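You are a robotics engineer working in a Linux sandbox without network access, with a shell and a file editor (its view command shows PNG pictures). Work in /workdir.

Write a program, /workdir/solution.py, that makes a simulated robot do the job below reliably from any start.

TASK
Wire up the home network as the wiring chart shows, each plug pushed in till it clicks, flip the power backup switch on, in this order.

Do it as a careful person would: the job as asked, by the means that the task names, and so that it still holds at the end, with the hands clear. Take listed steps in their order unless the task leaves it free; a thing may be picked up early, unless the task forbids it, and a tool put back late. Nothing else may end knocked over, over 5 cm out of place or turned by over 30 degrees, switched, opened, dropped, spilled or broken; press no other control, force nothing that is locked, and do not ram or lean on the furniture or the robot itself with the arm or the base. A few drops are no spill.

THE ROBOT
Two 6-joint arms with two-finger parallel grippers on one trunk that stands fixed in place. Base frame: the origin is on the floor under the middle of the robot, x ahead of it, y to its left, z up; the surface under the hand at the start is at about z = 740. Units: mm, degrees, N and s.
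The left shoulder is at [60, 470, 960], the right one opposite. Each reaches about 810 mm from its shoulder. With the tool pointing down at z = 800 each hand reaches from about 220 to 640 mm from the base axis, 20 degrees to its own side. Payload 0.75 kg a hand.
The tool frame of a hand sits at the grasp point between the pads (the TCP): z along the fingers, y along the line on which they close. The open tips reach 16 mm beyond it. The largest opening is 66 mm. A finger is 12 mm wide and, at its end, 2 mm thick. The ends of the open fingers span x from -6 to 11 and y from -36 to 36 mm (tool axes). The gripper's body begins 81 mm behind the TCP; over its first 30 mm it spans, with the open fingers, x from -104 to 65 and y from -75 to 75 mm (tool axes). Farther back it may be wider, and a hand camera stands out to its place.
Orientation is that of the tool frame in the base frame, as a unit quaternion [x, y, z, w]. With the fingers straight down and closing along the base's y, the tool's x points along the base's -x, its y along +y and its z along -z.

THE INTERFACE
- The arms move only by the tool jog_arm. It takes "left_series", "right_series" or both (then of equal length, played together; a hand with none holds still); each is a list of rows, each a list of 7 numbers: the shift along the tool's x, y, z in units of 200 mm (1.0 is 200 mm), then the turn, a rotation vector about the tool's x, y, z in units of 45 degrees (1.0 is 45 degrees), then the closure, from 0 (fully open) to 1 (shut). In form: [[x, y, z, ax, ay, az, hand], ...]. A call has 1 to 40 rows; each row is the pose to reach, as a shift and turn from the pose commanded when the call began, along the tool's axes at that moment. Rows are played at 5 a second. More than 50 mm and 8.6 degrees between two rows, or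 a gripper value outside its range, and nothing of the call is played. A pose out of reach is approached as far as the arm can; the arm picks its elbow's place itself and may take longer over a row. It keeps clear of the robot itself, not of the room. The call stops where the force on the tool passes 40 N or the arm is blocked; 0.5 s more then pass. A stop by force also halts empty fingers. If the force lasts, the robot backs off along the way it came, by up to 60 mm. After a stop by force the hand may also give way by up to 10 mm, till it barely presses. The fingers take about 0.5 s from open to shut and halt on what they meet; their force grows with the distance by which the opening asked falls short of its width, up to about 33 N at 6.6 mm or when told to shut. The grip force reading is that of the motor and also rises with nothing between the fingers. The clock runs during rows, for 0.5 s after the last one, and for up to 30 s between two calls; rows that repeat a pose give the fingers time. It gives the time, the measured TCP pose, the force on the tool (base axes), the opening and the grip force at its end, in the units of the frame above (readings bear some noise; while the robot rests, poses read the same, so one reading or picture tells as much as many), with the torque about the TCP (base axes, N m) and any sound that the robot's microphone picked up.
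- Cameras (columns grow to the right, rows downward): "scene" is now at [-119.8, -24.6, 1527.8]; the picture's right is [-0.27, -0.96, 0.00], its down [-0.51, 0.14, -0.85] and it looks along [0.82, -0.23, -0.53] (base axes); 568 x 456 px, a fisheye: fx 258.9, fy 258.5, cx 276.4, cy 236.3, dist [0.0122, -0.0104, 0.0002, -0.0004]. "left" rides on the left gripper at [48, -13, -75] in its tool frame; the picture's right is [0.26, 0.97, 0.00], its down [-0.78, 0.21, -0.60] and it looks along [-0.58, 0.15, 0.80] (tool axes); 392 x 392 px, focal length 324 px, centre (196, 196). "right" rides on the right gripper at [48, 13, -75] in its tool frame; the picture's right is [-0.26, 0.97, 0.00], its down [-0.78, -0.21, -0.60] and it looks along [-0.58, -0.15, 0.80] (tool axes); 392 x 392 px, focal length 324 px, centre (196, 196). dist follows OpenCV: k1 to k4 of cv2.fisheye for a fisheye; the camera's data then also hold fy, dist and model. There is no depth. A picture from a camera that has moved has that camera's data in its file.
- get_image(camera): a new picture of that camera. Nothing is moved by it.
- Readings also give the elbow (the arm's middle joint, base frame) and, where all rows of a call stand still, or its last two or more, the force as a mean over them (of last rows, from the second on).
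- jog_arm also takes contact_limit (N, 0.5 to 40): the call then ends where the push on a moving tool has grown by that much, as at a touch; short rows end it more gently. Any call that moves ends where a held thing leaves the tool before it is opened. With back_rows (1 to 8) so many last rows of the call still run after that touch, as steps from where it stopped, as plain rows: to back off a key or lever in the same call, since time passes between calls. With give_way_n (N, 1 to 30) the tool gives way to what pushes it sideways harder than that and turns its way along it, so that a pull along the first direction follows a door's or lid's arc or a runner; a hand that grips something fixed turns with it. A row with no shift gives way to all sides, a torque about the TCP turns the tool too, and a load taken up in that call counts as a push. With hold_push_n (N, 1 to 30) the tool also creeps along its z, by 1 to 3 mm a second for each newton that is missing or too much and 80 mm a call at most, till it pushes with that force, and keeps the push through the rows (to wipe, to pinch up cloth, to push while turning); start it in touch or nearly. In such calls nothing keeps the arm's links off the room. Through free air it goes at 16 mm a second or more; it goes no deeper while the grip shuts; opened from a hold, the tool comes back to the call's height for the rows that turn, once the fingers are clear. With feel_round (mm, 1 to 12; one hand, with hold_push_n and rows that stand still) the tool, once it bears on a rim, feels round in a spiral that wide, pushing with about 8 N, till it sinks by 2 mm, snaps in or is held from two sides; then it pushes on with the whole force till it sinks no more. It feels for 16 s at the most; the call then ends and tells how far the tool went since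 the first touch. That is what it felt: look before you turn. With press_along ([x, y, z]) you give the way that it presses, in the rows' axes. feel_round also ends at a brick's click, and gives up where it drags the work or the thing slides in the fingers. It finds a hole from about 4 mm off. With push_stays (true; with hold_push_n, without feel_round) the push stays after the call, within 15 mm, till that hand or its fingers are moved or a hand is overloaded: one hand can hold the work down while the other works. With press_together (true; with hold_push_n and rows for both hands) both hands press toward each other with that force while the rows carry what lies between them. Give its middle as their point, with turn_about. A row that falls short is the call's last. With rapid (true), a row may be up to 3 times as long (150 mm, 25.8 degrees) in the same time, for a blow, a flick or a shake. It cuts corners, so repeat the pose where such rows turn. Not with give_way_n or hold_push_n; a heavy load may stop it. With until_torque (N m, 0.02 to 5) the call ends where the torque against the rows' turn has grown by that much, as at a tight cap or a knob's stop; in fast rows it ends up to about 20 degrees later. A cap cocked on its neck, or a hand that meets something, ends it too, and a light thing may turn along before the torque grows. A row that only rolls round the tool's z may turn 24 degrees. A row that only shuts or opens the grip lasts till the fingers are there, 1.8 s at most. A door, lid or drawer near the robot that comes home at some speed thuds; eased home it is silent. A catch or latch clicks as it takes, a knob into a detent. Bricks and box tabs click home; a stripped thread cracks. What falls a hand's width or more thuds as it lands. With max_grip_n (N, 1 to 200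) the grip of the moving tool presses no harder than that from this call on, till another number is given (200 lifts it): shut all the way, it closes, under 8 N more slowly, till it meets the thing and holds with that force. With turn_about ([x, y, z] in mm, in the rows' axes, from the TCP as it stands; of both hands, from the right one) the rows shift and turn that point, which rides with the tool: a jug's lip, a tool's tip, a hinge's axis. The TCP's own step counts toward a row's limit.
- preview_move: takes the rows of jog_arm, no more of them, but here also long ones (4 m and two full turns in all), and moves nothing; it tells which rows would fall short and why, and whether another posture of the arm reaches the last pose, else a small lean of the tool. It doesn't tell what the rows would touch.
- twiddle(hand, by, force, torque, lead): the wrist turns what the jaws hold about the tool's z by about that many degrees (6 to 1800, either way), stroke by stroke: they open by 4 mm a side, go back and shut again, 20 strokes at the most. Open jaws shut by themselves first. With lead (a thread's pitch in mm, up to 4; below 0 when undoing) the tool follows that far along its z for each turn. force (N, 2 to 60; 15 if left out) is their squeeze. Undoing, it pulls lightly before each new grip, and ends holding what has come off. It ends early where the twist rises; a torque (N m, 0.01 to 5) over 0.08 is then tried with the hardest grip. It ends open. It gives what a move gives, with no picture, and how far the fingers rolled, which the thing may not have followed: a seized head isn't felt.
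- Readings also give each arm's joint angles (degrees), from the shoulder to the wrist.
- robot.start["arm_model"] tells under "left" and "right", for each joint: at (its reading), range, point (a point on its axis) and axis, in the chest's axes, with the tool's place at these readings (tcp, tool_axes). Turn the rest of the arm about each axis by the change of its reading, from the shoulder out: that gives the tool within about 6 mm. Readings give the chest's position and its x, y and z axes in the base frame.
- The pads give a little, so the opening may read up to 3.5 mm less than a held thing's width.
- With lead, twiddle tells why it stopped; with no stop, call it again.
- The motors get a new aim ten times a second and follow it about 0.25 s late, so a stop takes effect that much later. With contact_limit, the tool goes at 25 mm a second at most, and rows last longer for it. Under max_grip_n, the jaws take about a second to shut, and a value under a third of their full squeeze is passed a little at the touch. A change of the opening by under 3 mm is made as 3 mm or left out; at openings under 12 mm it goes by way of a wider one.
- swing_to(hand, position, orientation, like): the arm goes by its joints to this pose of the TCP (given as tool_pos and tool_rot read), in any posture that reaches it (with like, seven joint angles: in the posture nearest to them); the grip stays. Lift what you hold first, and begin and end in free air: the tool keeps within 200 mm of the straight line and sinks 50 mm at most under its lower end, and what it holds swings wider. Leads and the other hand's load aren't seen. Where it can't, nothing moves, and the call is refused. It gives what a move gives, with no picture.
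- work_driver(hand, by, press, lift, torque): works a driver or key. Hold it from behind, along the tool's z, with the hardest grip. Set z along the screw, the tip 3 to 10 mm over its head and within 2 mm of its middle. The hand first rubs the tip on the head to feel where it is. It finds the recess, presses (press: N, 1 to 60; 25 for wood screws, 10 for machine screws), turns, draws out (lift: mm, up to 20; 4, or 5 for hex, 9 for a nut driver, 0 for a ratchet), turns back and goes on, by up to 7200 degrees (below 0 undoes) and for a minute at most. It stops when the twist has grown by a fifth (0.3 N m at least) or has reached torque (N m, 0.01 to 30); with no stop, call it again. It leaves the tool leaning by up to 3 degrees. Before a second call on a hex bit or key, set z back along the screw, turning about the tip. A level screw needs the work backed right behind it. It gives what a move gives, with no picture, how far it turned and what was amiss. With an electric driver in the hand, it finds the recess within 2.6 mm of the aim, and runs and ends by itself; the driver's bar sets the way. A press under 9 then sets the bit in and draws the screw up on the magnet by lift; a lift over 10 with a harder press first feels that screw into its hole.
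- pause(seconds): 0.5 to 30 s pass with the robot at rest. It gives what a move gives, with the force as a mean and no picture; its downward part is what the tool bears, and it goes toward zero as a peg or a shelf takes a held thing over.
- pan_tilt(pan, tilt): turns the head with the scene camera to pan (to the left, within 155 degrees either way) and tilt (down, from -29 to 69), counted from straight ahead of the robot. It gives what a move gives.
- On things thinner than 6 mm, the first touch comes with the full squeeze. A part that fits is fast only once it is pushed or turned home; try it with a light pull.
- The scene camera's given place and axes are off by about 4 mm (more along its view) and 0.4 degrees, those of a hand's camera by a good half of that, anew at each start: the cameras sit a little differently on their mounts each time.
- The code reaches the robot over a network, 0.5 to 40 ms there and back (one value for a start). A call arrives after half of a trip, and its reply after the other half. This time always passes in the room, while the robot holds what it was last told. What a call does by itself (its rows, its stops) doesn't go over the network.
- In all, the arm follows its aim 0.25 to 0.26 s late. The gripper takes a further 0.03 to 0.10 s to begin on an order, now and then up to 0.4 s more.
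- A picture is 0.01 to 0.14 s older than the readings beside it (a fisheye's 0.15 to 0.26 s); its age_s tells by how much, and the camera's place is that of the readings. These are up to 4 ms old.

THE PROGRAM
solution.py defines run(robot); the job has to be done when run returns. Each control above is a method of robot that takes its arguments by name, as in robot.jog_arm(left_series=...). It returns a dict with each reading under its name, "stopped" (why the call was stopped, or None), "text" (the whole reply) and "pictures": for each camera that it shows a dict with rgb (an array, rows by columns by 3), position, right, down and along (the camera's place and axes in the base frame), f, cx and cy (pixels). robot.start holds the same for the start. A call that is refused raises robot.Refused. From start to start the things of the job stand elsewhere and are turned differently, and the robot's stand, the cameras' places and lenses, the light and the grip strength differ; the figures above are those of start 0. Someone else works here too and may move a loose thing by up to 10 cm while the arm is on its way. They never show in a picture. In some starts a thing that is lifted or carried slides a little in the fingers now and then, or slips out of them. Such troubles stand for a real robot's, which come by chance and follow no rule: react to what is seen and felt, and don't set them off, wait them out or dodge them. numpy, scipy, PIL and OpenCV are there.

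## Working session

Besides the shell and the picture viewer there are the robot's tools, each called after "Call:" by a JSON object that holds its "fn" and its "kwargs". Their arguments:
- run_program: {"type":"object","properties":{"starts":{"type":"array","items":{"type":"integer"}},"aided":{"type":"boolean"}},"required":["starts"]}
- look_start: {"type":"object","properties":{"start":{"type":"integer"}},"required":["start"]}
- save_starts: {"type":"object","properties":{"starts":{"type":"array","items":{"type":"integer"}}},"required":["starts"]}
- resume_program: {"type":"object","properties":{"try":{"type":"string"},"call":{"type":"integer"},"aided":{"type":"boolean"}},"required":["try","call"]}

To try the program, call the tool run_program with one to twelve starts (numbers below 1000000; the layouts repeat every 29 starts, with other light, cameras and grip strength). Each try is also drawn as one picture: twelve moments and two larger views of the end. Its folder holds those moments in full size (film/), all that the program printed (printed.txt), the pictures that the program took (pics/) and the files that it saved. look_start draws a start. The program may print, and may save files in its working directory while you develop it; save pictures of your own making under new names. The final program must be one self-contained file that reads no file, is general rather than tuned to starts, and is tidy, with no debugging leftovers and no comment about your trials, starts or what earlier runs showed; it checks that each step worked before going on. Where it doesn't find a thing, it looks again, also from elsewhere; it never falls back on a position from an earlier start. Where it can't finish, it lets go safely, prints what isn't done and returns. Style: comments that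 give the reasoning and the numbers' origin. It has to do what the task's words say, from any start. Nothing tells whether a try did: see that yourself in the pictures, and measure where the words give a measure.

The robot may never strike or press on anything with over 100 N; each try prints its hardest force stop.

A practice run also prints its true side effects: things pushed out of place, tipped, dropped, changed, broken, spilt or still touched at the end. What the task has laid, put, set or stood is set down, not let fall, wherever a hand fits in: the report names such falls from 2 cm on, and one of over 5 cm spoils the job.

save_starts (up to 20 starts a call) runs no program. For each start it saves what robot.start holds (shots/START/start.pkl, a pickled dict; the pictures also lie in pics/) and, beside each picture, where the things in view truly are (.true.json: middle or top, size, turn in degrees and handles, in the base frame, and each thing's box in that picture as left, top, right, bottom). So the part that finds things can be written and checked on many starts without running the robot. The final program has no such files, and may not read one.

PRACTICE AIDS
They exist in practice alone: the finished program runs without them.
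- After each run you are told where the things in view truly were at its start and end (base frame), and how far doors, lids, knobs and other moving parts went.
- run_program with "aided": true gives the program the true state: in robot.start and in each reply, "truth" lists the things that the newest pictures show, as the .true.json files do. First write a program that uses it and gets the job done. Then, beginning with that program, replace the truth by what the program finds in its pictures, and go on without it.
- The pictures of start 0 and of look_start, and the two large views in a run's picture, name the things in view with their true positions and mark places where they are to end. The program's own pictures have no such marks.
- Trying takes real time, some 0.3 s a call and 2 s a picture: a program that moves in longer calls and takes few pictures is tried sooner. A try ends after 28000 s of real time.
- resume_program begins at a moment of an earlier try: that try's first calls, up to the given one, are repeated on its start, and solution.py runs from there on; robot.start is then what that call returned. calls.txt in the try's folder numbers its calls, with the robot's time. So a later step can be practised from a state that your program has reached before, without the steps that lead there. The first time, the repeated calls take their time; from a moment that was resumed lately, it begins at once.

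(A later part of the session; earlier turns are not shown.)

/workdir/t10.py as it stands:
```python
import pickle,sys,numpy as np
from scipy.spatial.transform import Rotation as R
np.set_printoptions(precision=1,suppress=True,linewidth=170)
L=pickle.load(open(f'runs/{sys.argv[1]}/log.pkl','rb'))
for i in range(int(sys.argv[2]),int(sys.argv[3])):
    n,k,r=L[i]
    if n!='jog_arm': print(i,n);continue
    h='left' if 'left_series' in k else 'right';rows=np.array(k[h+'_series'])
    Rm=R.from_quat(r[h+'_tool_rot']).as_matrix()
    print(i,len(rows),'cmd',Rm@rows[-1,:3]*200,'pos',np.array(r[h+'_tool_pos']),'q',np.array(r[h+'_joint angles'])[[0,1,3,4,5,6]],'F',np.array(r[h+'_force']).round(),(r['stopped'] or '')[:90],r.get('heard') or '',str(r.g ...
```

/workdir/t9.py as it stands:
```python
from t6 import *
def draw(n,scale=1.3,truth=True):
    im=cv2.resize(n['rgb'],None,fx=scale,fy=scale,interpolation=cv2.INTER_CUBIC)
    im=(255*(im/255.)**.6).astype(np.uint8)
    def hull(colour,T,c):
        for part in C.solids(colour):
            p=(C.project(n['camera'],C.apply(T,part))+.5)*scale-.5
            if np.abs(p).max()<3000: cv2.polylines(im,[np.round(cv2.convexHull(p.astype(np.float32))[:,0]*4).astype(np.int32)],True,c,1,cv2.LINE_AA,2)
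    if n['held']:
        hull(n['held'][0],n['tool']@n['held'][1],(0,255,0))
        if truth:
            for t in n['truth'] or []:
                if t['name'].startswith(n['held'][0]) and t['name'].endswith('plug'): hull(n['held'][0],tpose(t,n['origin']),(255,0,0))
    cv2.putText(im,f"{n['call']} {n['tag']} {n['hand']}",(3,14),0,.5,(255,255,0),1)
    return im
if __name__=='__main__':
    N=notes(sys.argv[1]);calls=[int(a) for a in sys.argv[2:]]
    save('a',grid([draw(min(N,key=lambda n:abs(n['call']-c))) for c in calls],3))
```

```bash
cd /workdir && sed -n 290,730p src/p5_job.py
```

```text
        front = self.open_end(colour)
        end = self.drag(colour, arm, tools, 18)     # the fingertips pass over loose plugs
        plugs = apply(end @ inverse(tools[0]), (*front, 0))[:2]
        self.look((*(end[:2, 3] + 2 * plugs) / 3, 0), 290)
        self.look((*(2 * end[:2, 3] + plugs) / 3, 0), 290)
        self.search(colour, [plugs, front])
        return True

    def drag(self, colour, arm, tools, height):
        """Pinches a cable at the first pose and takes it through the others, lifted by `height`.

        Returns the pose at which it was let go.
        """
        try:
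            self.hover(arm, tools[0], height + 12)
            self.come_down(Grasp(0, arm, pose((0, 0, -1)) @ tools[0], 18, None), CABLE + 3)
            arm.grip(0)
            if not 1 < arm.opening < CABLE + 2:
                raise Setback(f'the fingers closed to {arm.opening:.1f} mm on the cable')
            for tool in tools:
                if np.linalg.norm(difference(pose((0, 0, height)) @ tool, arm.tool)) > 10:
                    arm.move(pose((0, 0, height)) @ tool, step=12)
            arm.move(pose((0, 0, 5)) @ tools[-1], step=5)
        except Setback as setback:
            print(f'{colour} lead: {setback}')
            self.bad_pinches.append(tools[0][:2, 3])
        end = arm.tool
        self.forget(colour)
        self.let_go()
        return end

    def make_room(self, colour, tries, mishaps):
        """Drags a lead into the open, or another one off its plugs.  Tells whether it did."""
        # Only a plug, or cables side by side, fill two thirds of such a square.
        plugs = cv2.blur(self.traces[colour], (13, 13)) > .67
        hampered = plugs & self.missing(colour)
        for plug in self.sighted(colour):
            # Dragging may tangle leads, so a plug that is only hemmed in is first tried from above.
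            if min(place[0] for place in finger_places(plug)) > (2 if mishaps else 3.2):
                hampered |= circle(plug.pose[:2, 3], BODY / 2)
        jobs = [] if keyed(colour) else [(colour, np.zeros_like(plugs))]
        jobs += [(other, widened(plugs, 25)) for other in CHART
                 if other != colour and (self.traces[other] * widened(hampered, 9)).sum() > 25]
        for name, avoid in jobs:
            if len(self.open_sockets(name)) == 2 and tries[name] < 3:
                tries[name] += 1
                if self.draw_out(name, avoid):
                    return True
        return False

    # ---- getting past finished leads

    def finished(self):
        """A map of the leads that are plugged in at both ends."""
        return sum(trace * (not self.open_sockets(colour)) for colour, trace in self.traces.items())

    def loops_beside(self, socket):
        """The finished leads, but for those that hang round this socket."""
        return [colour for colour in CHART if not self.open_sockets(colour) and np.prod(
            [SOCKET_Y[end] - SOCKET_Y[socket] for end in CHART[colour][1:]]) > 0]

    def caught(self, plug, socket):
        """How far (mm) behind a plug's middle it or its cable last passes under such a lead, or 0.

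        A plug that is carried off from there hooks that lead and pulls it out of its socket.
        """
        own = self.traces[plug.colour]
        places = cable_behind(own, plug.pose)[0]
        places = np.vstack([np.linspace(plug.pose[:2, 3], places[0], 24, False),
                            *np.linspace(places[:-1], places[1:], 5, False, axis=1)])
        loops = sum((self.traces[colour] for colour in self.loops_beside(socket)), 0 * own)
        under = np.flatnonzero((on_plan(loops, places) > .5) & (on_plan(own, places) < .5))
        return under[-1] if len(under) > 1 else 0

    def tugs(self, plug, socket):
        """Pulls that bring a plug back to where its cable lies clear: place, direction and end."""
        places, yaws = cable_behind(self.traces[plug.colour], plug.pose)
        others = np.uint8(sum(self.traces.values()) > .5)
        cv2.polylines(others, [np.int32(places - PLAN[0, 0])[:, ::-1].copy()], False, 0, 10)
        behind = BODY / 2 + SLEEVE + 5 * np.arange(len(places))
        finished = self.finished()
        costs = (40 * on_plan(cv2.blur(np.float32(others), (31, 31)), places, 1) + behind / 80
                 + 3 * ramp(places[:, 0], -90, -40)
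                 + 9 * (on_plan(self.traces[plug.colour], places) < .5)
                 + 9 * on_plan(widened(finished, 14), places)
                 + 9 * (behind < max(self.caught(plug, socket), behind[0]) + 25))
        for place in self.bad_pinches:
            costs[np.linalg.norm(places - place, axis=1) < 15] = 9
        for k in takewhile(lambda k: costs[k] < 6, np.argsort(costs)):
            # A cable that is taken over a finished lead, and runs on under it, hooks that lead.
            line = places[k] + toward(yaws[k]) * np.arange(min(behind[k] + 40, 145))[:, None]
            free = np.argmax(np.r_[on_plan(finished, line) > .5, True]) - 25
            end = places[k] + toward(yaws[k]) * free
            # The shortest leads are 335 mm long; a fifth of what is left has to stay slack.
            if free >= 40 and EDGE < end[0] < -60 and all(
                    np.linalg.norm(end - anchor)
                    < max(np.linalg.norm(places[k] - anchor), .8 * (335 - behind[k]))
                    for anchor in self.anchors(plug.colour)):
                yield places[k], yaws[k], end

    def swings(self, colour):
        """Pulls that swing a half-wired lead round its socket, so that its plug trails behind."""
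        (anchor,), (socket,) = self.anchors(colour), self.open_sockets(colour)
        away = np.linalg.norm(self.course(colour) - anchor, axis=1)
        # Nearer to the socket than 230 mm, the cable may be off the table.
        for place, direction in self.pinches(colour, 230 - abs(away - 230)):
            end = anchor + .9 * turn(z=40 * outward(colour, socket))[:2, :2] @ (place - anchor)
            yield place, direction, np.clip(end, (EDGE + 40, -400), (-120, 400))

    def plan_pull(self, pulls):
        """The arm and its poses for the first of these pulls that can be made, or None."""
        for place, direction, end in pulls:
            for way in self.ways_to_pinch(place, direction, self.arms):
                tools = [self.pinch_pose(*way, point, (0, 10)) for point in (place, end)]
                if tools[1] is not None:
                    return way[0], tools
        return None

    def pull(self, colour, pulls):
        """Moves a plug by pulling on its cable.  Tells whether it touched the lead."""
        places = [plug.pose[:2, 3] for plug in self.sighted(colour)]
        plan = self.plan_pull(pulls)
        if plan is None:
            return False
        arm, tools = plan
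        self.drag(colour, arm, tools, 35)           # the fingertips pass over hanging cables
        self.look((*tools[0][:2, 3], 0), 290)
        self.search(colour, places + [tools[1][:2, 3]])
        return True

    def tug(self, plug, socket):
        self.look(apply(plug.pose, (-80, 0, 0)), 220)
        return self.pull(plug.colour, self.tugs(plug, socket))

    def swing(self, colour):
        """Brings a plug into the open that is hidden, wedged or over the table's edge."""
        for place, _, _ in islice(self.swings(colour), 1):
            self.look((*place, 0), 220)
        return self.pull(colour, self.swings(colour))

    def carrying(self, place, yaw):
        """The hand's pose with the held plug's cable hanging down at a place, or as near it as the
        arm gets.  The cable's stiffness carries it 80 mm back; tipping the plug up adds reach."""
        arm = self.active
        for shift, share, tip in product(range(0, 501, 25), (1, .5, 0), (0, 20, 40)):
            plug = (pose(np.add(place, (0, shift * arm.side, 0)), turn(z=share * yaw))
                    @ pose((80 - .75 * tip, 0, 0), turn(y=-tip)))
            if arm.reaches(plug @ inverse(self.held.pose)):
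                return plug @ inverse(self.held.pose)
        raise Setback('the lead can\'t be lifted out')

    def lift_out(self):
        """Lifts the held lead till it hangs free, which slips it out of the others and untwists it,
        and lays it out behind the finished ones.  Returns where its free end is to be expected."""
        arm, (colour, held, _, socket, origin) = self.active, self.held
        height, side, end = HANGING[CHART[colour][0]], outward(colour, socket), SOCKET_Y[socket]
        if arm not in (way[1] for way in self.inserters(colour, socket)):
            side, end = -arm.side, self.middle - 150 * arm.side     # toward the other arm
        start = hanging_place(end, side)
        arm.travel(self.carrying((-240, origin[1, 3], height), 0), 70)
        arm.move(self.carrying((-270, start, height), 70 * side))
        arm.call('pause', seconds=3)    # the lead swings by 80 mm, and comes to rest in that time
        # Going aside about as fast as down, the hand lays the cable out without a coil.
        arm.move(self.carrying((-170, start + 260 * side, 75), 60 * side))
        self.held = self.held._replace(origin=arm.tool @ held)
        return landing(end, side)

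    # ---- choosing

    def inserters(self, colour, socket):
        """The arms and pitches with which a plug can be pushed into a socket, best first."""
        ways = []
        for arm, pitch in product(self.arms, PITCHES):
            tool = home(socket) @ hold(colour, pitch)
            cost = abs(pitch - PITCHES[0]) / 100 + max(0, arm.stretch(tool) - 555) / 25
            if cost < 1.7 and arm.reaches(tool, 600) and not collides(tool, 20, obstacles([])):
                ways.append((cost, arm, pitch))
        return sorted(ways, key=lambda way: way[0])

    def socket_for(self, plug):
        """The socket that a plug is to go to, and what that costs."""
        colour, sockets = plug.colour, self.open_sockets(plug.colour)
        others = [other.pose for other in self.sighted(colour) if other is not plug]
        rest = [other[:2, 3] for other in others] or self.course(colour)
        if len(sockets) == 1 or not len(rest):
            return sockets[0], 3 * bool(self.caught(plug, sockets[0]))
        # A lead keeps the bend of its U, so the left end gets the left socket.  Otherwise the lead
        # is twisted, and then it rolls the other plug over or stands up in a coil.
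        left = turn(z=heading(plug.pose))[:2, 1]
        side = int(np.copysign(1, (plug.pose[:2, 3] - np.mean(rest, 0)) @ left))
        socket, later = sockets[::side]
        if CHART[colour][0] == 'jack':  # this lead is limp, and has no room beside the speaker
            return sockets[1], .5 * (side > 0)
        if self.liftable(colour):
            crowding = cv2.blur(self.clutter(colour), (101, 101))
            cramped = 290 - abs(SOCKET_Y[socket] - hanging_place(SOCKET_Y[socket], side))
            return socket, 5 * on_plan(crowding, landing(SOCKET_Y[socket], side))[0] + cramped / 30
        # Carried across the U's other leg, 62 mm away, the plug would lay its cable over that.
        leg = others[0] if others else plug.pose @ pose((0, -62 * side, 0))
        crossing = ramp(-side * (inverse(leg) @ home(socket))[1, 3], -62, 28)
        # Once one end is in, the other can't be laid just anywhere, so the easy socket comes last.
        return socket, (12 * crossing + 5 * self.inserters(colour, later)[0][0]
                        + 3 * bool(self.caught(plug, socket)))

    def liftable(self, colour):
        """Whether a lead may be lifted out: it is loose, and its plugs have no upper side."""
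        return not keyed(colour) and len(self.open_sockets(colour)) == 2

    def plan_grasp(self, plug, socket, arms=None):
        """The cheapest grasp of a loose plug, or None."""
        boxes = obstacles(self.seated)
        ways = [(*way, socket) for way in self.inserters(plug.colour, socket)]
        ways += [(2 + abs(pitch - 26) / 100, arm, pitch, None) for arm in self.arms
                 for pitch in (26, 34, 42, 10, 0, -15)]
        # Beside a seated plug the fingers may push on its cable and loosen it; right under it,
        # where that is stiff, they would lever it out.
        x, y = plug.pose[:2, 3]
        aside = min((abs(y - SOCKET_Y[taken]) for taken in self.seated), default=99)
        risk = 4 * (x > -85 and aside < 22) + 5 * (x > -70 and aside < 9)
        # A plug that is gripped only by its top is not held well enough to be pushed in.
        options = [(risk + cost + effort, arm, aim if low < CABLE else None,
                    (pitch, along, low, room))
                   for cost, along, low, room in finger_places(plug)
                   for effort, arm, pitch, aim in ways if arm in (arms or self.arms)]
        for cost, arm, aim, how in sorted(options, key=lambda option: option[0]):
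            tool, opening = tool_at(plug, *how)
            if (arm.stretch(tool) < WRIST_REACH and not collides(tool, opening, boxes)
                    and arm.reaches(tool)
                    and arm.reaches(pose((0, 0, 30)) @ tool, WRIST_REACH + 5)):
                return Grasp(cost, arm, tool, opening, aim)
        return None

    def choose(self, colour, close):
        """The end of a lead to take next, its socket and its grasp; None for what there isn't."""
        choices = [(100, None, None, None)]
        for plug in self.sighted(colour):
            socket, cost = self.socket_for(plug)
            grasp = self.plan_grasp(plug, socket)
            # A plug in the close view needs no second look.
            cost += (grasp.cost if grasp else 50) - .6 * (plug.view is close)
            choices.append((cost, plug, socket, grasp))
        return min(choices, key=lambda choice: choice[0])[1:]

    # ---- taking and laying down

    def take(self, plug, socket, grasp):
        """Grips a plug that has just been looked at, and lifts it.  Returns the grasp used."""
        arm, colour = grasp.arm, plug.colour
        # The view from above gave the plug's place.  One from the side tells its tilt, which has
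        # to be right within 3 degrees or the nose jams, and one from behind its roll.
        views = [plug.view]
        yaws = sorted(heading(plug.pose) + np.array([-65, 65]),
                      key=lambda yaw: abs(wrapped(yaw - arm.bearing(grasp.tool))))
        if self.face(plug.pose[:3, 3], 200, yaws, [arm], 0):
            views.append(self.observe())
        self.hover(arm, grasp.tool, 28)
        views.append(self.observe())
        lying, agreement = max((fit_lying(colour, views, plug.pose, 8, roll) for roll in (-15, 15)),
                               key=lambda fit: fit[1])
        if agreement < .7:
            raise Setback('the plug is no longer where it was')
        grasp = self.plan_grasp(plug._replace(pose=lying), socket, [arm])
        if grasp is None:
            raise Setback('the plug lies so that the hand can\'t take it')
        self.come_down(grasp, shape_of(colour).height)
        self.seize(colour, lying, socket)
        # The nose is first drawn out from under whatever it might hook on its way up.
        if (plug.covered[ALONG > 0].any() or lying[0, 3] > -70
                or on_plan(widened(self.finished(), 15), apply(lying, (22, 0, 0))[:2])[0]):
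            arm.move(pose(turn(z=heading(lying)) @ (-25, 0, 6)) @ arm.tool, step=8)
        arm.move(pose((0, 0, 45)) @ arm.tool, step=12)
        return grasp

    def hover(self, arm, tool, height):
        """Brings a hand over a pose, shut, so that no raised cable gets between the fingers."""
        self.use(arm)
        arm.grip(2)
        arm.travel(pose((0, 0, height)) @ tool, 90)

    def come_down(self, grasp, height):
        """Opens the fingers just over the top of a thing, and lowers them beside it."""
        arm, up = grasp.arm, np.cross(grasp.tool[:3, 1], np.cross((0, 0, 1), grasp.tool[:3, 1]))
        arm.move(pose(up * (height + 5)) @ grasp.tool)
        if arm.support < 8:             # in free air, the joints' friction reads as up to 4.5 N
            arm.nudge(difference(pose(up * (height + 2.5)) @ grasp.tool, arm.tool))
        if arm.support > 8:
            raise Setback('something stiff is in the fingers\' way')
        arm.grip(grasp.opening)
        arm.nudge(difference(pose(up * (height - 1)) @ grasp.tool, arm.tool))
        free = arm.support
        for above in np.linspace(height - 1, 0, 4)[1:]:
            if arm.support < free + 8:
                off = difference(pose(up * above) @ grasp.tool, arm.tool)
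                arm.nudge(off * [.5, .5, 1, .5, .5, .5])
        for _ in range(3):              # fingers that bear on the table can't shut
            if arm.support > free + 8:
                arm.nudge(np.r_[up, 0, 0, 0])
        arm.lag = np.clip(arm.lag, -SLACK, SLACK)

    def seize(self, colour, plug, socket):
        arm = self.active
        arm.grip(0)
        # The pads give by about 1 mm.  A wider grip has caught a cable as well.
        if not -2.5 < arm.opening - shape_of(colour).width < 1:
            raise Setback(f'the fingers closed to {arm.opening:.1f} mm on the plug')
        # The fingers have centred the plug and turned it into their plane.
        seen = inverse(arm.tool) @ plug
        tilt = np.degrees(np.arctan2(-seen[2, 0], seen[0, 0]))
        gripped = pose(seen[:3, 3] * [1, 0, 1], turn(y=tilt))
        self.held = Held(colour, gripped, gripped, socket, plug)

    def holding(self):
        return self.held and self.active.opening > shape_of(self.held.colour).width - 3.5

    def check_grip(self):
        """Measures the held plug anew, and makes sure that it still sits as it was gripped."""
        arm, colour, gripped = self.active, self.held.colour, self.held.gripped
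        if not self.holding():
            raise Setback('the plug slipped out of the fingers')
        view = self.observe()
        plug, agreement = fit_held(colour, view, arm.tool @ gripped)
        if agreement < .75:
            plug, agreement = fit_held(colour, view, arm.tool @ gripped, 5)
        self.held = self.held._replace(pose=inverse(arm.tool) @ plug)
        slip = difference(self.held.pose, gripped)
        if agreement < .6 or np.linalg.norm(slip[:3]) > 4 or np.linalg.norm(slip[3:]) > 8:
            raise Setback('the plug has shifted in the fingers')

    def free_spot(self):
        """A clear place where the held plug can be laid, and taken again for its socket.

        A cable that is bent or pushed together throws its plug about, so the plug is swung round
        the lead's middle, about 170 mm behind where it lay.  The end of a loose lead stays put if
        it is turned by up to 40 degrees from there; that of a half-wired one springs back.
        """
        arm, (colour, held, _, socket, plug) = self.active, self.held
        grip, bend = inverse(held), apply(plug, (-170, 0, 0))
        clutter, anchors = self.clutter(colour), self.anchors(colour)
        mess = cv2.blur(clutter, (39, 61)) + 2 * cv2.blur(clutter, (23, 41))
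        for place in self.spots[colour]:        # a plug that is taken again did not lie well there
            mess += .3 * circle(place, 25)
        ways = self.inserters(colour, socket)
        ways = [way for way in ways if anchors or way[0] < ways[0][0] + .3]
        spots = []
        for x, y in product(range(-280, -75, 10), range(-400, 400, 8)):
            natural = direction_of((x - bend[0], y - bend[1]))
            cost = (20 * mess[x - PLAN[0, 0, 0], y - PLAN[0, 0, 1]] + abs(x + 130) / 300
                    + (abs(y - plug[1, 3]) + abs(y - SOCKET_Y[socket])) / 300
                    + abs(np.hypot(x - bend[0], y - bend[1]) - 170) / (60 if anchors else 200)
                    + sum(2 * ramp(np.hypot(x, y - end[1]), 190, 130) for end in anchors))
            spots += [(cost + abs(off) / 200, (x, y), natural + off)
                      for off in ((0,) if anchors else (-40, -20, 0, 20, 40))]
        for _, place, yaw in sorted(spots):
            spot = pose((*place, shape_of(colour).height / 2), turn(z=yaw))
            if (arm.stretch(spot @ grip) < WRIST_REACH
                    and any(other.stretch(spot @ hold(colour, pitch)) < WRIST_REACH - 20
                            for _, other, pitch in ways)
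                    and arm.reaches(spot @ grip)):
                self.spots[colour].append(place)
                return spot
        return pose((-230, self.middle + 30 * arm.side, shape_of(colour).height / 2))

    def lay_down(self, spot):
        arm = self.active
        tool = spot @ inverse(self.held.pose)
        tool = pose((0, 0, max(0, .8 - lowest_tip(tool, 0)))) @ tool
        arm.travel(pose((0, 0, 20)) @ tool, 80)
        arm.move(pose((0, 0, 5)) @ tool, step=6)
        arm.move(tool, step=3)
        self.let_go()

    def let_go(self):
        """Opens the fingers and rises; if a cable holds them back, it tries to slip it off."""
        arm, self.held = self.active, None
        for opening, aside in ((arm.opening + 12, 0), (45, 0), (14, 20), (14, -40)):
            arm.grip(opening)
            try:
                if aside:
                    arm.move(pose((0, aside, 0)) @ arm.tool, step=8)
                arm.move(pose((-8, 0, 50)) @ arm.tool, step=12)
                return
            except Setback:
                continue
        raise Setback(f'the {arm.hand} hand is caught')

    # ---- plugging in

    def push(self, offset):
        """One push at the socket, the tip set off by (y, z).  Returns how it ended, and where."""
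        arm, (colour, held, _, socket, _) = self.active, self.held
        nose = shape_of(colour).nose
        tip = held @ pose((BODY / 2 + nose, 0, 0))
        mouth = np.array([0, SOCKET_Y[socket], SOCKET_Z])
        goal = pose(mouth + (0, *offset))
        # Once all joints have taken up their slack in a run-up, small steps stay within 0.5 mm.
        arm.move(pose((-24, 0, 0)) @ goal @ inverse(tip))
        slack = []
        for _ in range(20):
            off = difference(arm.tool @ tip, goal)
            if off[0] > (-2.2 if np.hypot(*off[1:3]) < .9 else -1):
                break
            ahead = 3.5 if off[0] < -8 else 1.5 if off[0] < -2.2 else .6
            if not arm.nudge(np.r_[ahead, -.4 * off[1:]]):
                return 'blocked', None
            slack.append(arm.lag)
        if np.hypot(*off[1:3]) > 1.3 or len(slack) < 3:
            return 'blocked', None
        slack, force, landed = np.mean(slack[-3:], 0), 0.0, None
        clicks = arm.heard.count('snap')
        # A nose that has gone in askew jams, and is freed by rocking the plug about its tip.
        tilt, tilts = 0, [2, 4, 6, 3, 0, -2, -4, -6, -3, 0]
        for _ in range(50):
            before = (arm.tool @ tip)[:3, 3]
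            # Outside, the tip is steered to the goal; inside, the socket guides it.
            aside = (goal[:3, 3] - before) * [0, .5, .5] * (before[0] < 1.2)
            target = pose(before + aside + (1.2, 0, 0), turn(y=tilt)) @ inverse(tip)
            going = arm.press(target, slack, (force, 0, 0), before)
            now = (arm.tool @ tip)[:3, 3] - mouth
            if landed is None and now[0] > -.3:
                landed = now[1:]
            if arm.heard.count('snap') > clicks:
                if going:               # a last push, to be sure that it is all the way in
                    arm.press(pose((.6, 0, 0)) @ arm.tool, slack, (min(force, 12), 0, 0), before)
                break
            # On a device's front the tip gives by under 1 mm; with 11 N it is 4 mm into a socket.
            if not going or not tilts or (now[0] < 2.4 and force > 11):
                break
            if force > 19 and now[0] - before[0] < .5:
                tilt = tilts.pop(0)
            # The arm's spring is about 2.6 N per mm: what the step fell short is asked as force.
            # Sockets take up to 19 N, and with the joints' friction 40 N stop the arm.
            force = np.clip(force + 2.6 * (1.2 - (now[0] - before[0])), 0, 21)
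        arm.aim(arm.angles)
        clicked = arm.heard.count('snap') > clicks and now[0] > nose - 7
        ending = 'home' if clicked else 'missed' if now[0] < 2.4 else 'stuck'
        return ending, now[1:] if landed is None else landed

    def back_off(self):
        arm = self.active
        arm.move(pose((-8, 0, 0)) @ arm.tool, step=2)
        away = -BODY / 2 - shape_of(self.held.colour).nose - 42 - (arm.tool @ self.held.pose)[0, 3]
```

View /workdir/runs/042_start21/film.png

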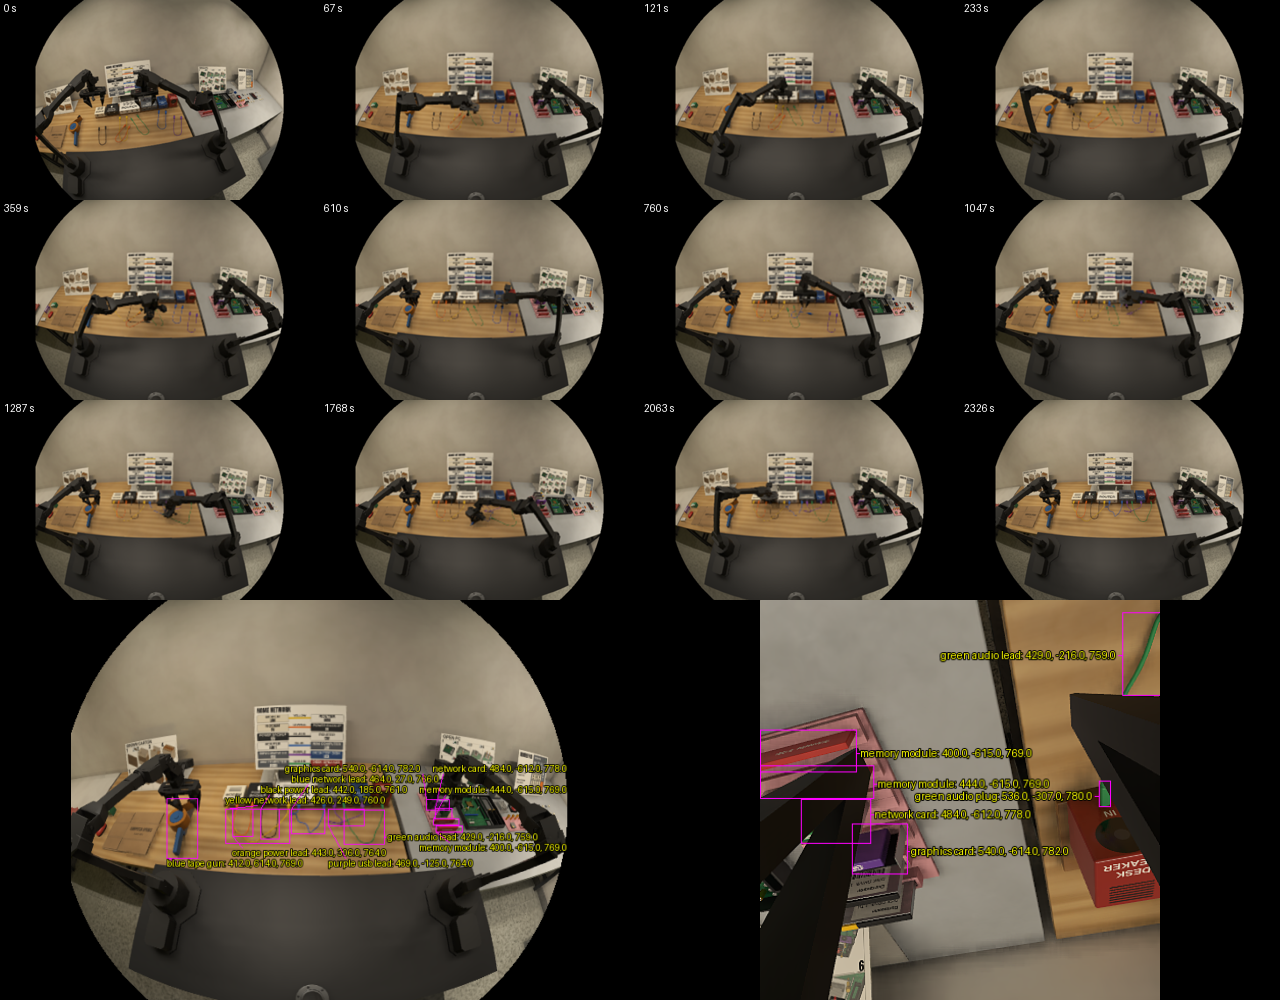

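```bash
cd /workdir && python t9.py 042_start21 729 734 739 759 && python tr.py 042_start21 -a | cut -c1-200 | sed -n 1,70p
```

```text
042_start21 [1495] H 13 m 0 b 0
   [48] SWEEP 0 n=12
   [78] yellow [-34 34] yaw -3 x0.0 left p22 22 room [14 14] cov 0 end 1 [-3 1 1] H
   [137] yellow [-33 96] yaw -2 x0.0 left p22 304 room [14 14] cov 0 end 2 [-2 1 0] H
   [191] black [-121 287] yaw 6 x0.2 left p22 135 room [14 10] cov 0 end 1 [5 1 4] lay LIFT (-220, -130, 0, -40) (-130, 174, 60, 0) [-200 -55] H
   [247] black [-195 -21] yaw -87 x0.0 left p22 66 room [14 14] cov 0 end 2 [-86 2 6] H
   [299] orange [-161 2] yaw -56 x2.6 left p22 185 room [14 14] cov 0 end 1 [-56 1 2] lay LIFT (-243, 325, -70, 0) (-130, 71, -60, 0) [-200 300] H
   [357] orange [-154 352] yaw 75 x0.0 left p22 256 room [14 14] cov 0 end 2 [75 0 1] H
   [410] blue [-43 -314] yaw -16 x0.2 right p34 -131 room [14 14] cov 0 end 1 [-16 0 -2] H
   [469] blue [-51 -212] yaw -55 x0.0 right p26 None room [14 14] cov 0 end 2 [-55 1 -2] lay [-190 -208] -107
   [522] DRAG tugs blue from call 500 [(-186, -206, -132)] [[-153, -168], [-110, -120]] -> [(-111, -197, -105)]
   [525] blue [-113 -197] yaw -107 x0.0 right p10 None room [14 14] cov 0 end 2 [-107 -1 -1] lay [-260 -32] 179
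   [560] blue [-261 -105] yaw -170 x0.0 left p26 -22 room [14 14] cov 0 end 2 [-169 -5 17] H
   [618] purple [-130 -432] yaw -18 x12.0 right p22 -300 room [14 14] cov 0 end 1 [-18 2 -2] H
   [672] purple [-90 -372] yaw -86 x0.0 right p22 -175 room [14 14] cov 0 end 2 [-86 2 -1] H
   [729] green [-27 -60] yaw 16 x0.0 right p34 None room [2 3] cov 3 end 1 [16 2 -3] lay [-140 -312] -76
   [766] green [-115 -232] yaw -57 x0.0 right p22 -392.5 room [12 14] cov 0 end 1 [-58 10 1] lay LIFT (-220, -102, 0, -40) (-130, -432, -60, 0) [-200 -202] H
   [849] DRAG tugs green from call 830 [(-118, -142, 57)] [[-147, -190], [-186, -259]] -> [(-156, -213, 59)]
   [882] CHECK pop gr0.2/0.95 pu0.0/0.99 pu1.1/0.96 bl-2.0/0.94 bl-2.4/0.97 bl-2.5/0.96 bl-2.0/0.95 bl-12.6/0.06 bl0.0/0.00 bl-15.1/0.07 ye0.6/0.99 bl0.4/0.84 bl1.1/0.88 bl0.2/0.84 bl0.2/0.90 or0.6/0.
   [903] SWEEP blue 0 n=2
   [934] DRAG tugs blue from call 911 [(-32, 1, 93)] [[-94, -116], [-131, -147]] -> [(-31, 5, 90)]
   [958] DRAG tugs blue from call 938 [(-31, 5, 90)] [[-90, -98], [-200, -145]] -> [(-98, -1, 88)]
   [962] blue [-99 -1] yaw 89 x0.0 left p14 -22 room [14 14] cov 0 end 2 [89 -2 1] !left hand fell short of its  lay [-150 -8] 107
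   [991] blue [-155 -2] yaw 108 x0.0 left p22 -22 room [14 14] cov 0 end 2 [108 1 2] !left hand fell short of its  lay [-180 -16] 118
   [1046] DRAG tugs blue from call 1027 [(-186, -4, 120)] [[-170, -49], [-167, -113]] -> [(-187, -35, 127)]
   [1051] blue [-189 -35] yaw 128 x0.0 right p26 None room [14 14] cov 0 end 2 [127 2 -2] lay [-190 -40] 128
   [1085] blue [-191 -39] yaw 129 x0.0 right p26 None room [14 14] cov 0 end 2 [128 2 -1] lay [-210 -56] 137
   [1118] blue [-211 -56] yaw 137 x0.0 left p14 -22 room [14 14] cov 0 end 2 [138 1 0] H
   [1174] green [-157 -212] yaw 59 x0.0 right p22 -219 room [14 14] cov 0 end 2 [58 2 -10] H
   [1248] CHECK gr0.3/0.97 pu0.3/1.00 gr0.0/0.98 pu0.5/0.98 bl0.5/0.96 bl0.8/0.98 ye0.2/0.97 bl0.7/0.82 bl1.1/0.88 bl0.2/0.86 or0.4/0.96 or0.3/0.99 ye0.4/0.97 12
   [1459] SWITCH False 
   [1475] SWITCH True click
   [1495] CHECK ye0.2/0.98 or0.4/0.98 or0.3/0.94 bl1.1/0.90 bl0.3/0.83 bl1.1/0.90 ye0.4/0.96 bl0.6/0.97 bl0.7/0.97 pu0.7/0.98 gr1.5/0.97 pu0.3/0.97 gr0.4/0.96 12
```

View /workdir/v/a.png

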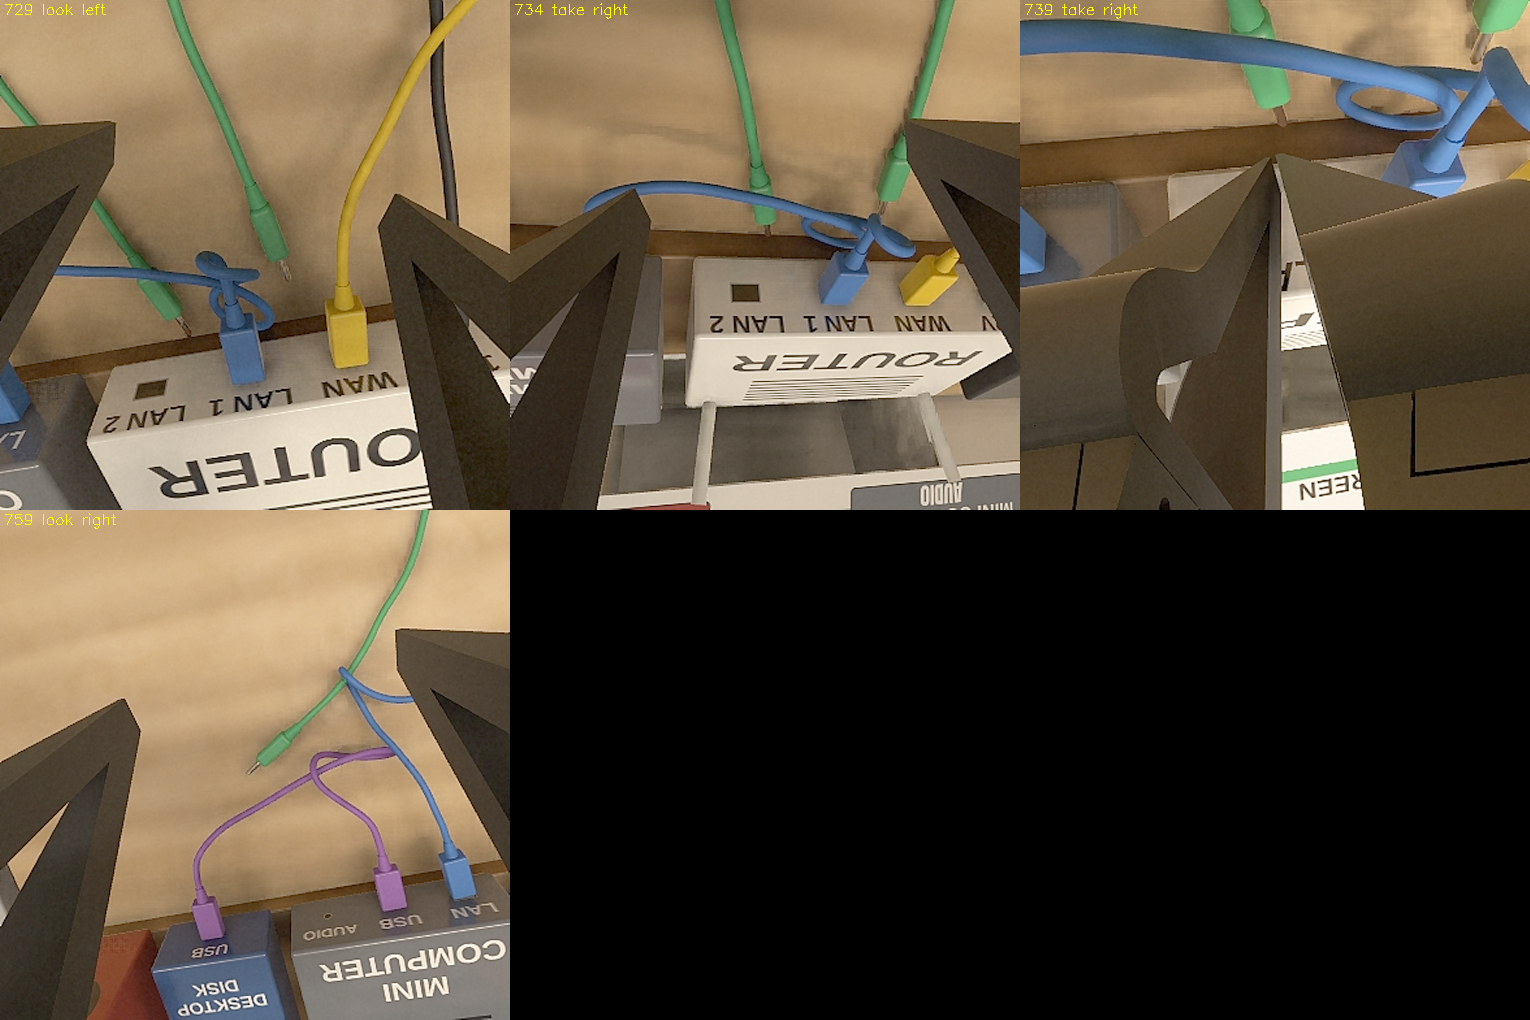

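```bash
cd /workdir && python t10.py 042_start21 962 1026 | cut -c1-260; cat runs/041_start21/printed.txt | cut -c1-200; python t9.py 042_start21 962 991
```

```text
962 get_image
963 3 cmd [-1.   1.3  6.9] pos [465.5  64.1 859.3] q [ 38.9  39.9  71.5  22.   54.4 115.3] F [ 8. -7. -3.]   
964 17 cmd [-35.5  54.6 -33.8] pos [402.3  44.  853.1] q [50.3 43.6 62.7  2.8 71.3 72.2] F [-3.  6.  1.]   
965 3 cmd [-1.2 -1.9 -9. ] pos [401.9  42.  846.2] q [50.4 44.3 62.7  2.9 70.6 72.1] F [-3.  3.  2.]   
966 get_image
967 3 cmd [0. 0. 0.] pos [400.8  40.6 844.6] q [50.5 44.4 62.9  3.  70.2 72.2] F [-4.  5.  1.]   
968 17 cmd [-13.6  58.5  -2.1] pos [444.7  76.6 828.8] q [ 47.9  55.8  44.5  -6.2  87.5 135.2] F [-4.  5.  1.]   
969 4 cmd [ -1.9  -1.5 -45.3] pos [445.7  75.3 785.2] q [ 47.9  59.3  46.2  -6.2  82.1 136. ] F [ 2. -1.  2.]   
970 get_image
971 3 cmd [ 0.6  0.3 -6.1] pos [445.2  76.8 777.1] q [ 48.5  62.7  41.4  -8.2  86.2 136.7] F [-3.  5.  2.]   
972 3 cmd [ 0.6 -1.1 -2.7] pos [446.6  75.1 776.2] q [ 48.6  62.7  41.4  -8.2  85.5 136.7] F [-1.  1.  2.]   
973 3 cmd [0. 0. 0.] pos [446.3  75.3 773.6] q [ 48.6  63.1  41.3  -8.2  85.5 136.7] F [-0.  2.  2.]   
974 3 cmd [-0.5  0.5 -2.7] pos [443.6  76.3 765.9] q [ 48.6  63.2  42.5  -7.8  84.4 136.7] F [ 2. -2. -0.]   
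975 3 cmd [ 1.1 -0.3  1. ] pos [444.1  75.8 768.1] q [ 48.6  63.1  42.2  -7.8  84.6 136.7] F [-7.  8.  1.]   
976 3 cmd [ 0.9 -0.1 -5.2] pos [446.2  74.6 766.3] q [ 48.4  63.2  42.3  -7.6  83.7 136.8] F [ 2. -2.  1.]   
977 3 cmd [-0.2  0.6 -7.3] pos [445.4  75.8 759.6] q [ 48.4  63.9  42.2  -7.6  83.5 136.8] F [-9. 10.  2.]   
978 3 cmd [0. 0. 0.] pos [446.3  75.7 759.7] q [ 48.4  64.   42.1  -7.8  83.5 136.8] F [-8.  9.  3.]   
979 6 cmd [ -2.  -26.1   6.9] pos [453.6  46.5 802.5] q [ 49.8  67.   27.4  -7.7  91.8 136.8] F [-20.  24.   7.]   row 5 (row 5: joint 2 at its end (1 is at the shoulder); short by 4.0 mm and 0.0 degrees)
980 3 cmd [ 4.  -3.3 36.7] pos [450.9  49.  806.9] q [ 49.8  66.7  27.2  -7.7  93.3 136.4] F [-11.  13.   0.]   
981 6 cmd [-60.8   0.4  14.7] pos [388.6  74.1 792.6] q [ 51.1  53.2  57.1  -1.9  82.1 155.7] F [  8. -11.  -3.]   
982 8 cmd [ -1.8   4.6 -49.2] pos [389.5  73.8 762.2] q [ 51.1  56.4  56.9  -2.3  79.1 156. ] F [-6.  9.  2.]   
983 3 cmd [0. 0. 0.] pos [390.5  72.6 761.9] q [ 51.1  56.5  56.9  -2.3  78.7 156.1] F [-2.  2.  1.]   
984 7 cmd [-6.8 -3.6 67.1] pos [381.5  71.1 810.7] q [ 51.8  50.8  58.2  -1.8  83.  156.5] F [ 7. -9. -3.]   
985 4 cmd [ 1.  -1.6 40. ] pos [380.2  72.9 848.9] q [ 51.8  47.6  56.8  -1.8  87.8 156.2] F [ 0.  0. -4.]   
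986 27 cmd [24.6 37.7 67.4] pos [358.   48.3 943.6] q [47.9 42.5 49.4 18.1 97.9 46.6] F [-8.  8. -3.]   
987 3 cmd [0. 0. 0.] pos [358.7  47.6 944. ] q [47.9 42.8 48.9 18.2 98.2 46.1] F [-2.  1.  1.]   
988 get_image
989 26 cmd [-41.2  39.1 -91.1] pos [413.9  66.5 853.1] q [ 44.8  31.   88.9  16.6  40.5 139.8] F [ 2. -2.  2.]   
990 3 cmd [ 4.2  1.  18.5] pos [414.5  67.5 854.1] q [ 44.7  30.7  89.5  16.9  39.7 140.2] F [ 7. -7. -3.]   
991 get_image
992 17 cmd [-51.3  41.8 -26.3] pos [359.6  31.1 853.3] q [54.8 40.1 69.1  2.6 68.2 95.5] F [-6.  8. -0.]   
993 3 cmd [ 2.3 -2.1 -7. ] pos [361.1  28.6 848.2] q [54.7 40.7 69.   3.  67.1 95. ] F [-2.  3.  2.]   
994 get_image
995 3 cmd [0. 0. 0.] pos [361.5  27.2 847.8] q [54.7 40.7 69.   3.2 66.6 94.5] F [-1.  0.  2.]   
996 18 cmd [-31.3  49.1   1.7] pos [389.7  74.2 825.9] q [ 51.7  56.2  45.7  -4.   95.9 156.6] F [-8. 10.  1.]   
997 4 cmd [ -1.2   0.  -43.2] pos [389.6  74.1 784.2] q [ 51.9  60.1  46.2  -4.3  92.  158.1] F [-3.  6.  2.]   
998 get_image
999 3 cmd [ 5.8 -4.6 10.6] pos [390.3  73.5 773.4] q [ 51.7  60.1  48.2  -3.9  88.8 158.1] F [ 10. -11.  -4.]   
1000 3 cmd [ 0.4 -0.3  0.7] pos [391.7  71.8 780.1] q [ 51.7  59.9  47.1  -3.9  89.8 157.6] F [-4.  4. -1.]   
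1001 3 cmd [0. 0. 0.] pos [392.   71.5 780.2] q [ 51.7  59.9  47.1  -3.9  89.8 157.6] F [ 5. -6. -1.]   
1002 3 cmd [-1.3  1.7 -9.6] pos [393.1  71.  776.2] q [ 51.7  60.   47.7  -4.   88.6 157.6] F [ 5. -6. -0.]   
1003 3 cmd [-1.1  1.1 -9.6] pos [393.2  71.8 775. ] q [ 51.7  60.   47.9  -4.2  88.4 158.1] F [-5.  8.  2.]   
1004 3 cmd [ -1.3   0.8 -12.4] pos [392.6  72.3 762.2] q [ 51.7  61.5  47.5  -4.1  87.8 158.1] F [-8. 10.  2.]   
1005 3 cmd [-1.   0.5 -3.6] pos [391.   72.8 758.6] q [ 51.7  61.9  47.5  -3.9  87.8 158.2] F [-8.  9.  2.]   
1006 3 cmd [0. 0. 0.] pos [390.9  72.4 758.4] q [ 51.7  61.9  47.5  -3.8  87.7 158.2] F [-0. -0.  4.]   
1007 6 cmd [  7.1 -24.7   9.3] pos [403.9  42.2 791.3] q [ 52.5  67.6  29.   -3.7  97.7 157.8] F [-10.  14.   7.]   
1008 4 cmd [ 2.6 -1.7 46.4] pos [407.7  37.5 836.2] q [ 52.5  65.8  23.7  -3.8 102.9 157. ] F [-17.  21.   3.]   
1009 5 cmd [-48.8  14.5 -12.8] pos [358.2  69.5 775. ] q [ 53.4  61.5  46.3  -0.1  95.2 168.6] F [ 10. -12.  -4.]   
1010 5 cmd [ -3.2   4.1 -32.5] pos [357.4  69.6 761.7] q [ 53.4  63.   46.1   0.   94.2 168.6] F [-7.  9.  2.]   
1011 3 cmd [0. 0. 0.] pos [357.8  67.5 760.5] q [ 53.5  63.1  46.    0.   93.7 168.7] F [ 1. -2.  1.]   
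1012 7 cmd [-7.4 -3.7 65.1] pos [348.1  68.1 806.1] q [ 54.3  57.1  49.    0.2  96.9 169.4] F [  7. -10.  -3.]   
1013 4 cmd [ 1.9 -0.4 43. ] pos [347.2  69.1 846.5] q [ 54.3  53.8  47.4   0.3 101.8 169.1] F [-0.  0. -3.]   
1014 30 cmd [41.8 41.1 60.3] pos [326.2  43.3 946.9] q [50.8 37.9 57.1 18.6 94.2 48.6] F [-7.  8. -2.]   
1015 3 cmd [0. 0. 0.] pos [326.6  43.4 946.9] q [50.7 37.9 57.1 18.7 94.2 48.6] F [-2.  3.  1.]   
1016 get_image
1017 19 cmd [-26.7 371.5  45.7] pos [328.3 413.4 993.4] q [  8.9 -16.7 120.6   4.4  72.8   5.8] F [ 7. -3.  1.]   
1018 16 cmd [-173.1  144.   -84.9] pos [ 354.6 -200.9  910.8] q [ 41.4   8.5 109.4   2.5  53.4 -23.1] F [-5. -5.  1.]   
1019 16 cmd [-181.1  131.1  -66.2] pos [381.7  24.  847.3] q [ 54.4  53.6  45.2   7.6  76.9 -70.5] F [ -9. -12.  -0.]   
1020 4 cmd [  0.9  -1.8 -27.9] pos [381.9  25.8 824.7] q [ 54.2  54.8  47.4   8.7  72.9 -71.3] F [1. 2. 2.]   
1021 get_image
1022 4 cmd [ 3.1  3.3 46.7] pos [381.   22.4 840.7] q [ 54.1  53.3  47.1   8.5  75.2 -71.4] F [-1. -1. -5.]   
1023 16 cmd [-206.2  -89.9   68.7] pos [ 355.  -195.3  928.5] q [ 41.5   6.2 109.1   3.9  53.2 -23.6] F [6. 6. 0.]   
1024 16 cmd [-192.4  -90.2  101.6] pos [ 325.3 -423.1  988. ] q [ 10.3 -15.6 120.5  -0.3  74.3   7.8] F [ 1.  1. -4.]   
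1025 22 cmd [ -18.6 -420.3 -147.1] pos [352.5  -6.  861.9] q [54.6 52.9 44.  10.9 87.7 51.4] F [-8. 11. -1.]   
green plug: the right hand was stopped on its way
All is wired, and the switch is on.
```

```bash
cd /workdir && cat rp.py | head -60
```

```text
# exact replay of a run up to some calls; saves the job's state as plain data; state(run,call) rebuilds it on the current core
import pickle,sys,os,numpy as np
class Stop(BaseException): pass
class R:
    class Refused(Exception): pass
def plain(J):
    V=lambda v:None
    return dict(middle=J.middle,seated=dict(J.seated),traces={k:v.copy() for k,v in J.traces.items()},bad_pinches=list(J.bad_pinches),held=J.held and tuple(J.held),
      loose=[(p.colour,p.pose,p.room,p.covered,dict(p.view.__dict__)) for p in J.loose],active=J.active.hand,
      arms=[{k:v for k,v in a.__dict__.items() if k!='robot'} for a in J.arms])
def replay(run,calls):
    L=pickle.load(open(f'runs/{run}/log.pkl','rb'));src=open(f'runs/{run}/solution.py').read();src=src[:src.index('\nimport pickle, time')]
    G={'__name__':'old'};exec(src,G);i=[0];J=[]
    class Rob(R):
        start=L[0][2]
        def __getattr__(s,n):
            def g(**k):
                i[0]+=1
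                if i[0] in calls: pickle.dump(plain(J[0]),open(f'runs/{run}/state{i[0]}.pkl','wb'))
                if i[0]>=max(calls): raise Stop
                assert L[i[0]][0]==n,(i,n,L[i[0]][0]);return L[i[0]][2]
            return g
    J.append(G['Job'](Rob()))
    try: J[0].prepare();J[0].wire_all()
    except Stop: pass
def state(run,call):
    import core as C
    S=pickle.load(open(f'runs/{run}/state{call}.pkl','rb'));r=R();r.start=pickle.load(open(f'runs/{run}/log.pkl','rb'))[0][2];J=C.Job(r)
    for a,d in zip(J.arms,S.pop('arms')): a.__dict__.update(d)
    def view(d): v=C.View.__new__(C.View);v.__dict__.update(d);return v
    J.loose=[C.Sighting(*p[:4],view(p[4])) for p in S.pop('loose')];J.active=J.arms[S.pop('active')=='right'];h=S.pop('held');J.held=h and C.Held(*h);J.__dict__.update(S)
    return J
if __name__=='__main__': replay(sys.argv[1],[int(a) for a in sys.argv[2:]])
```

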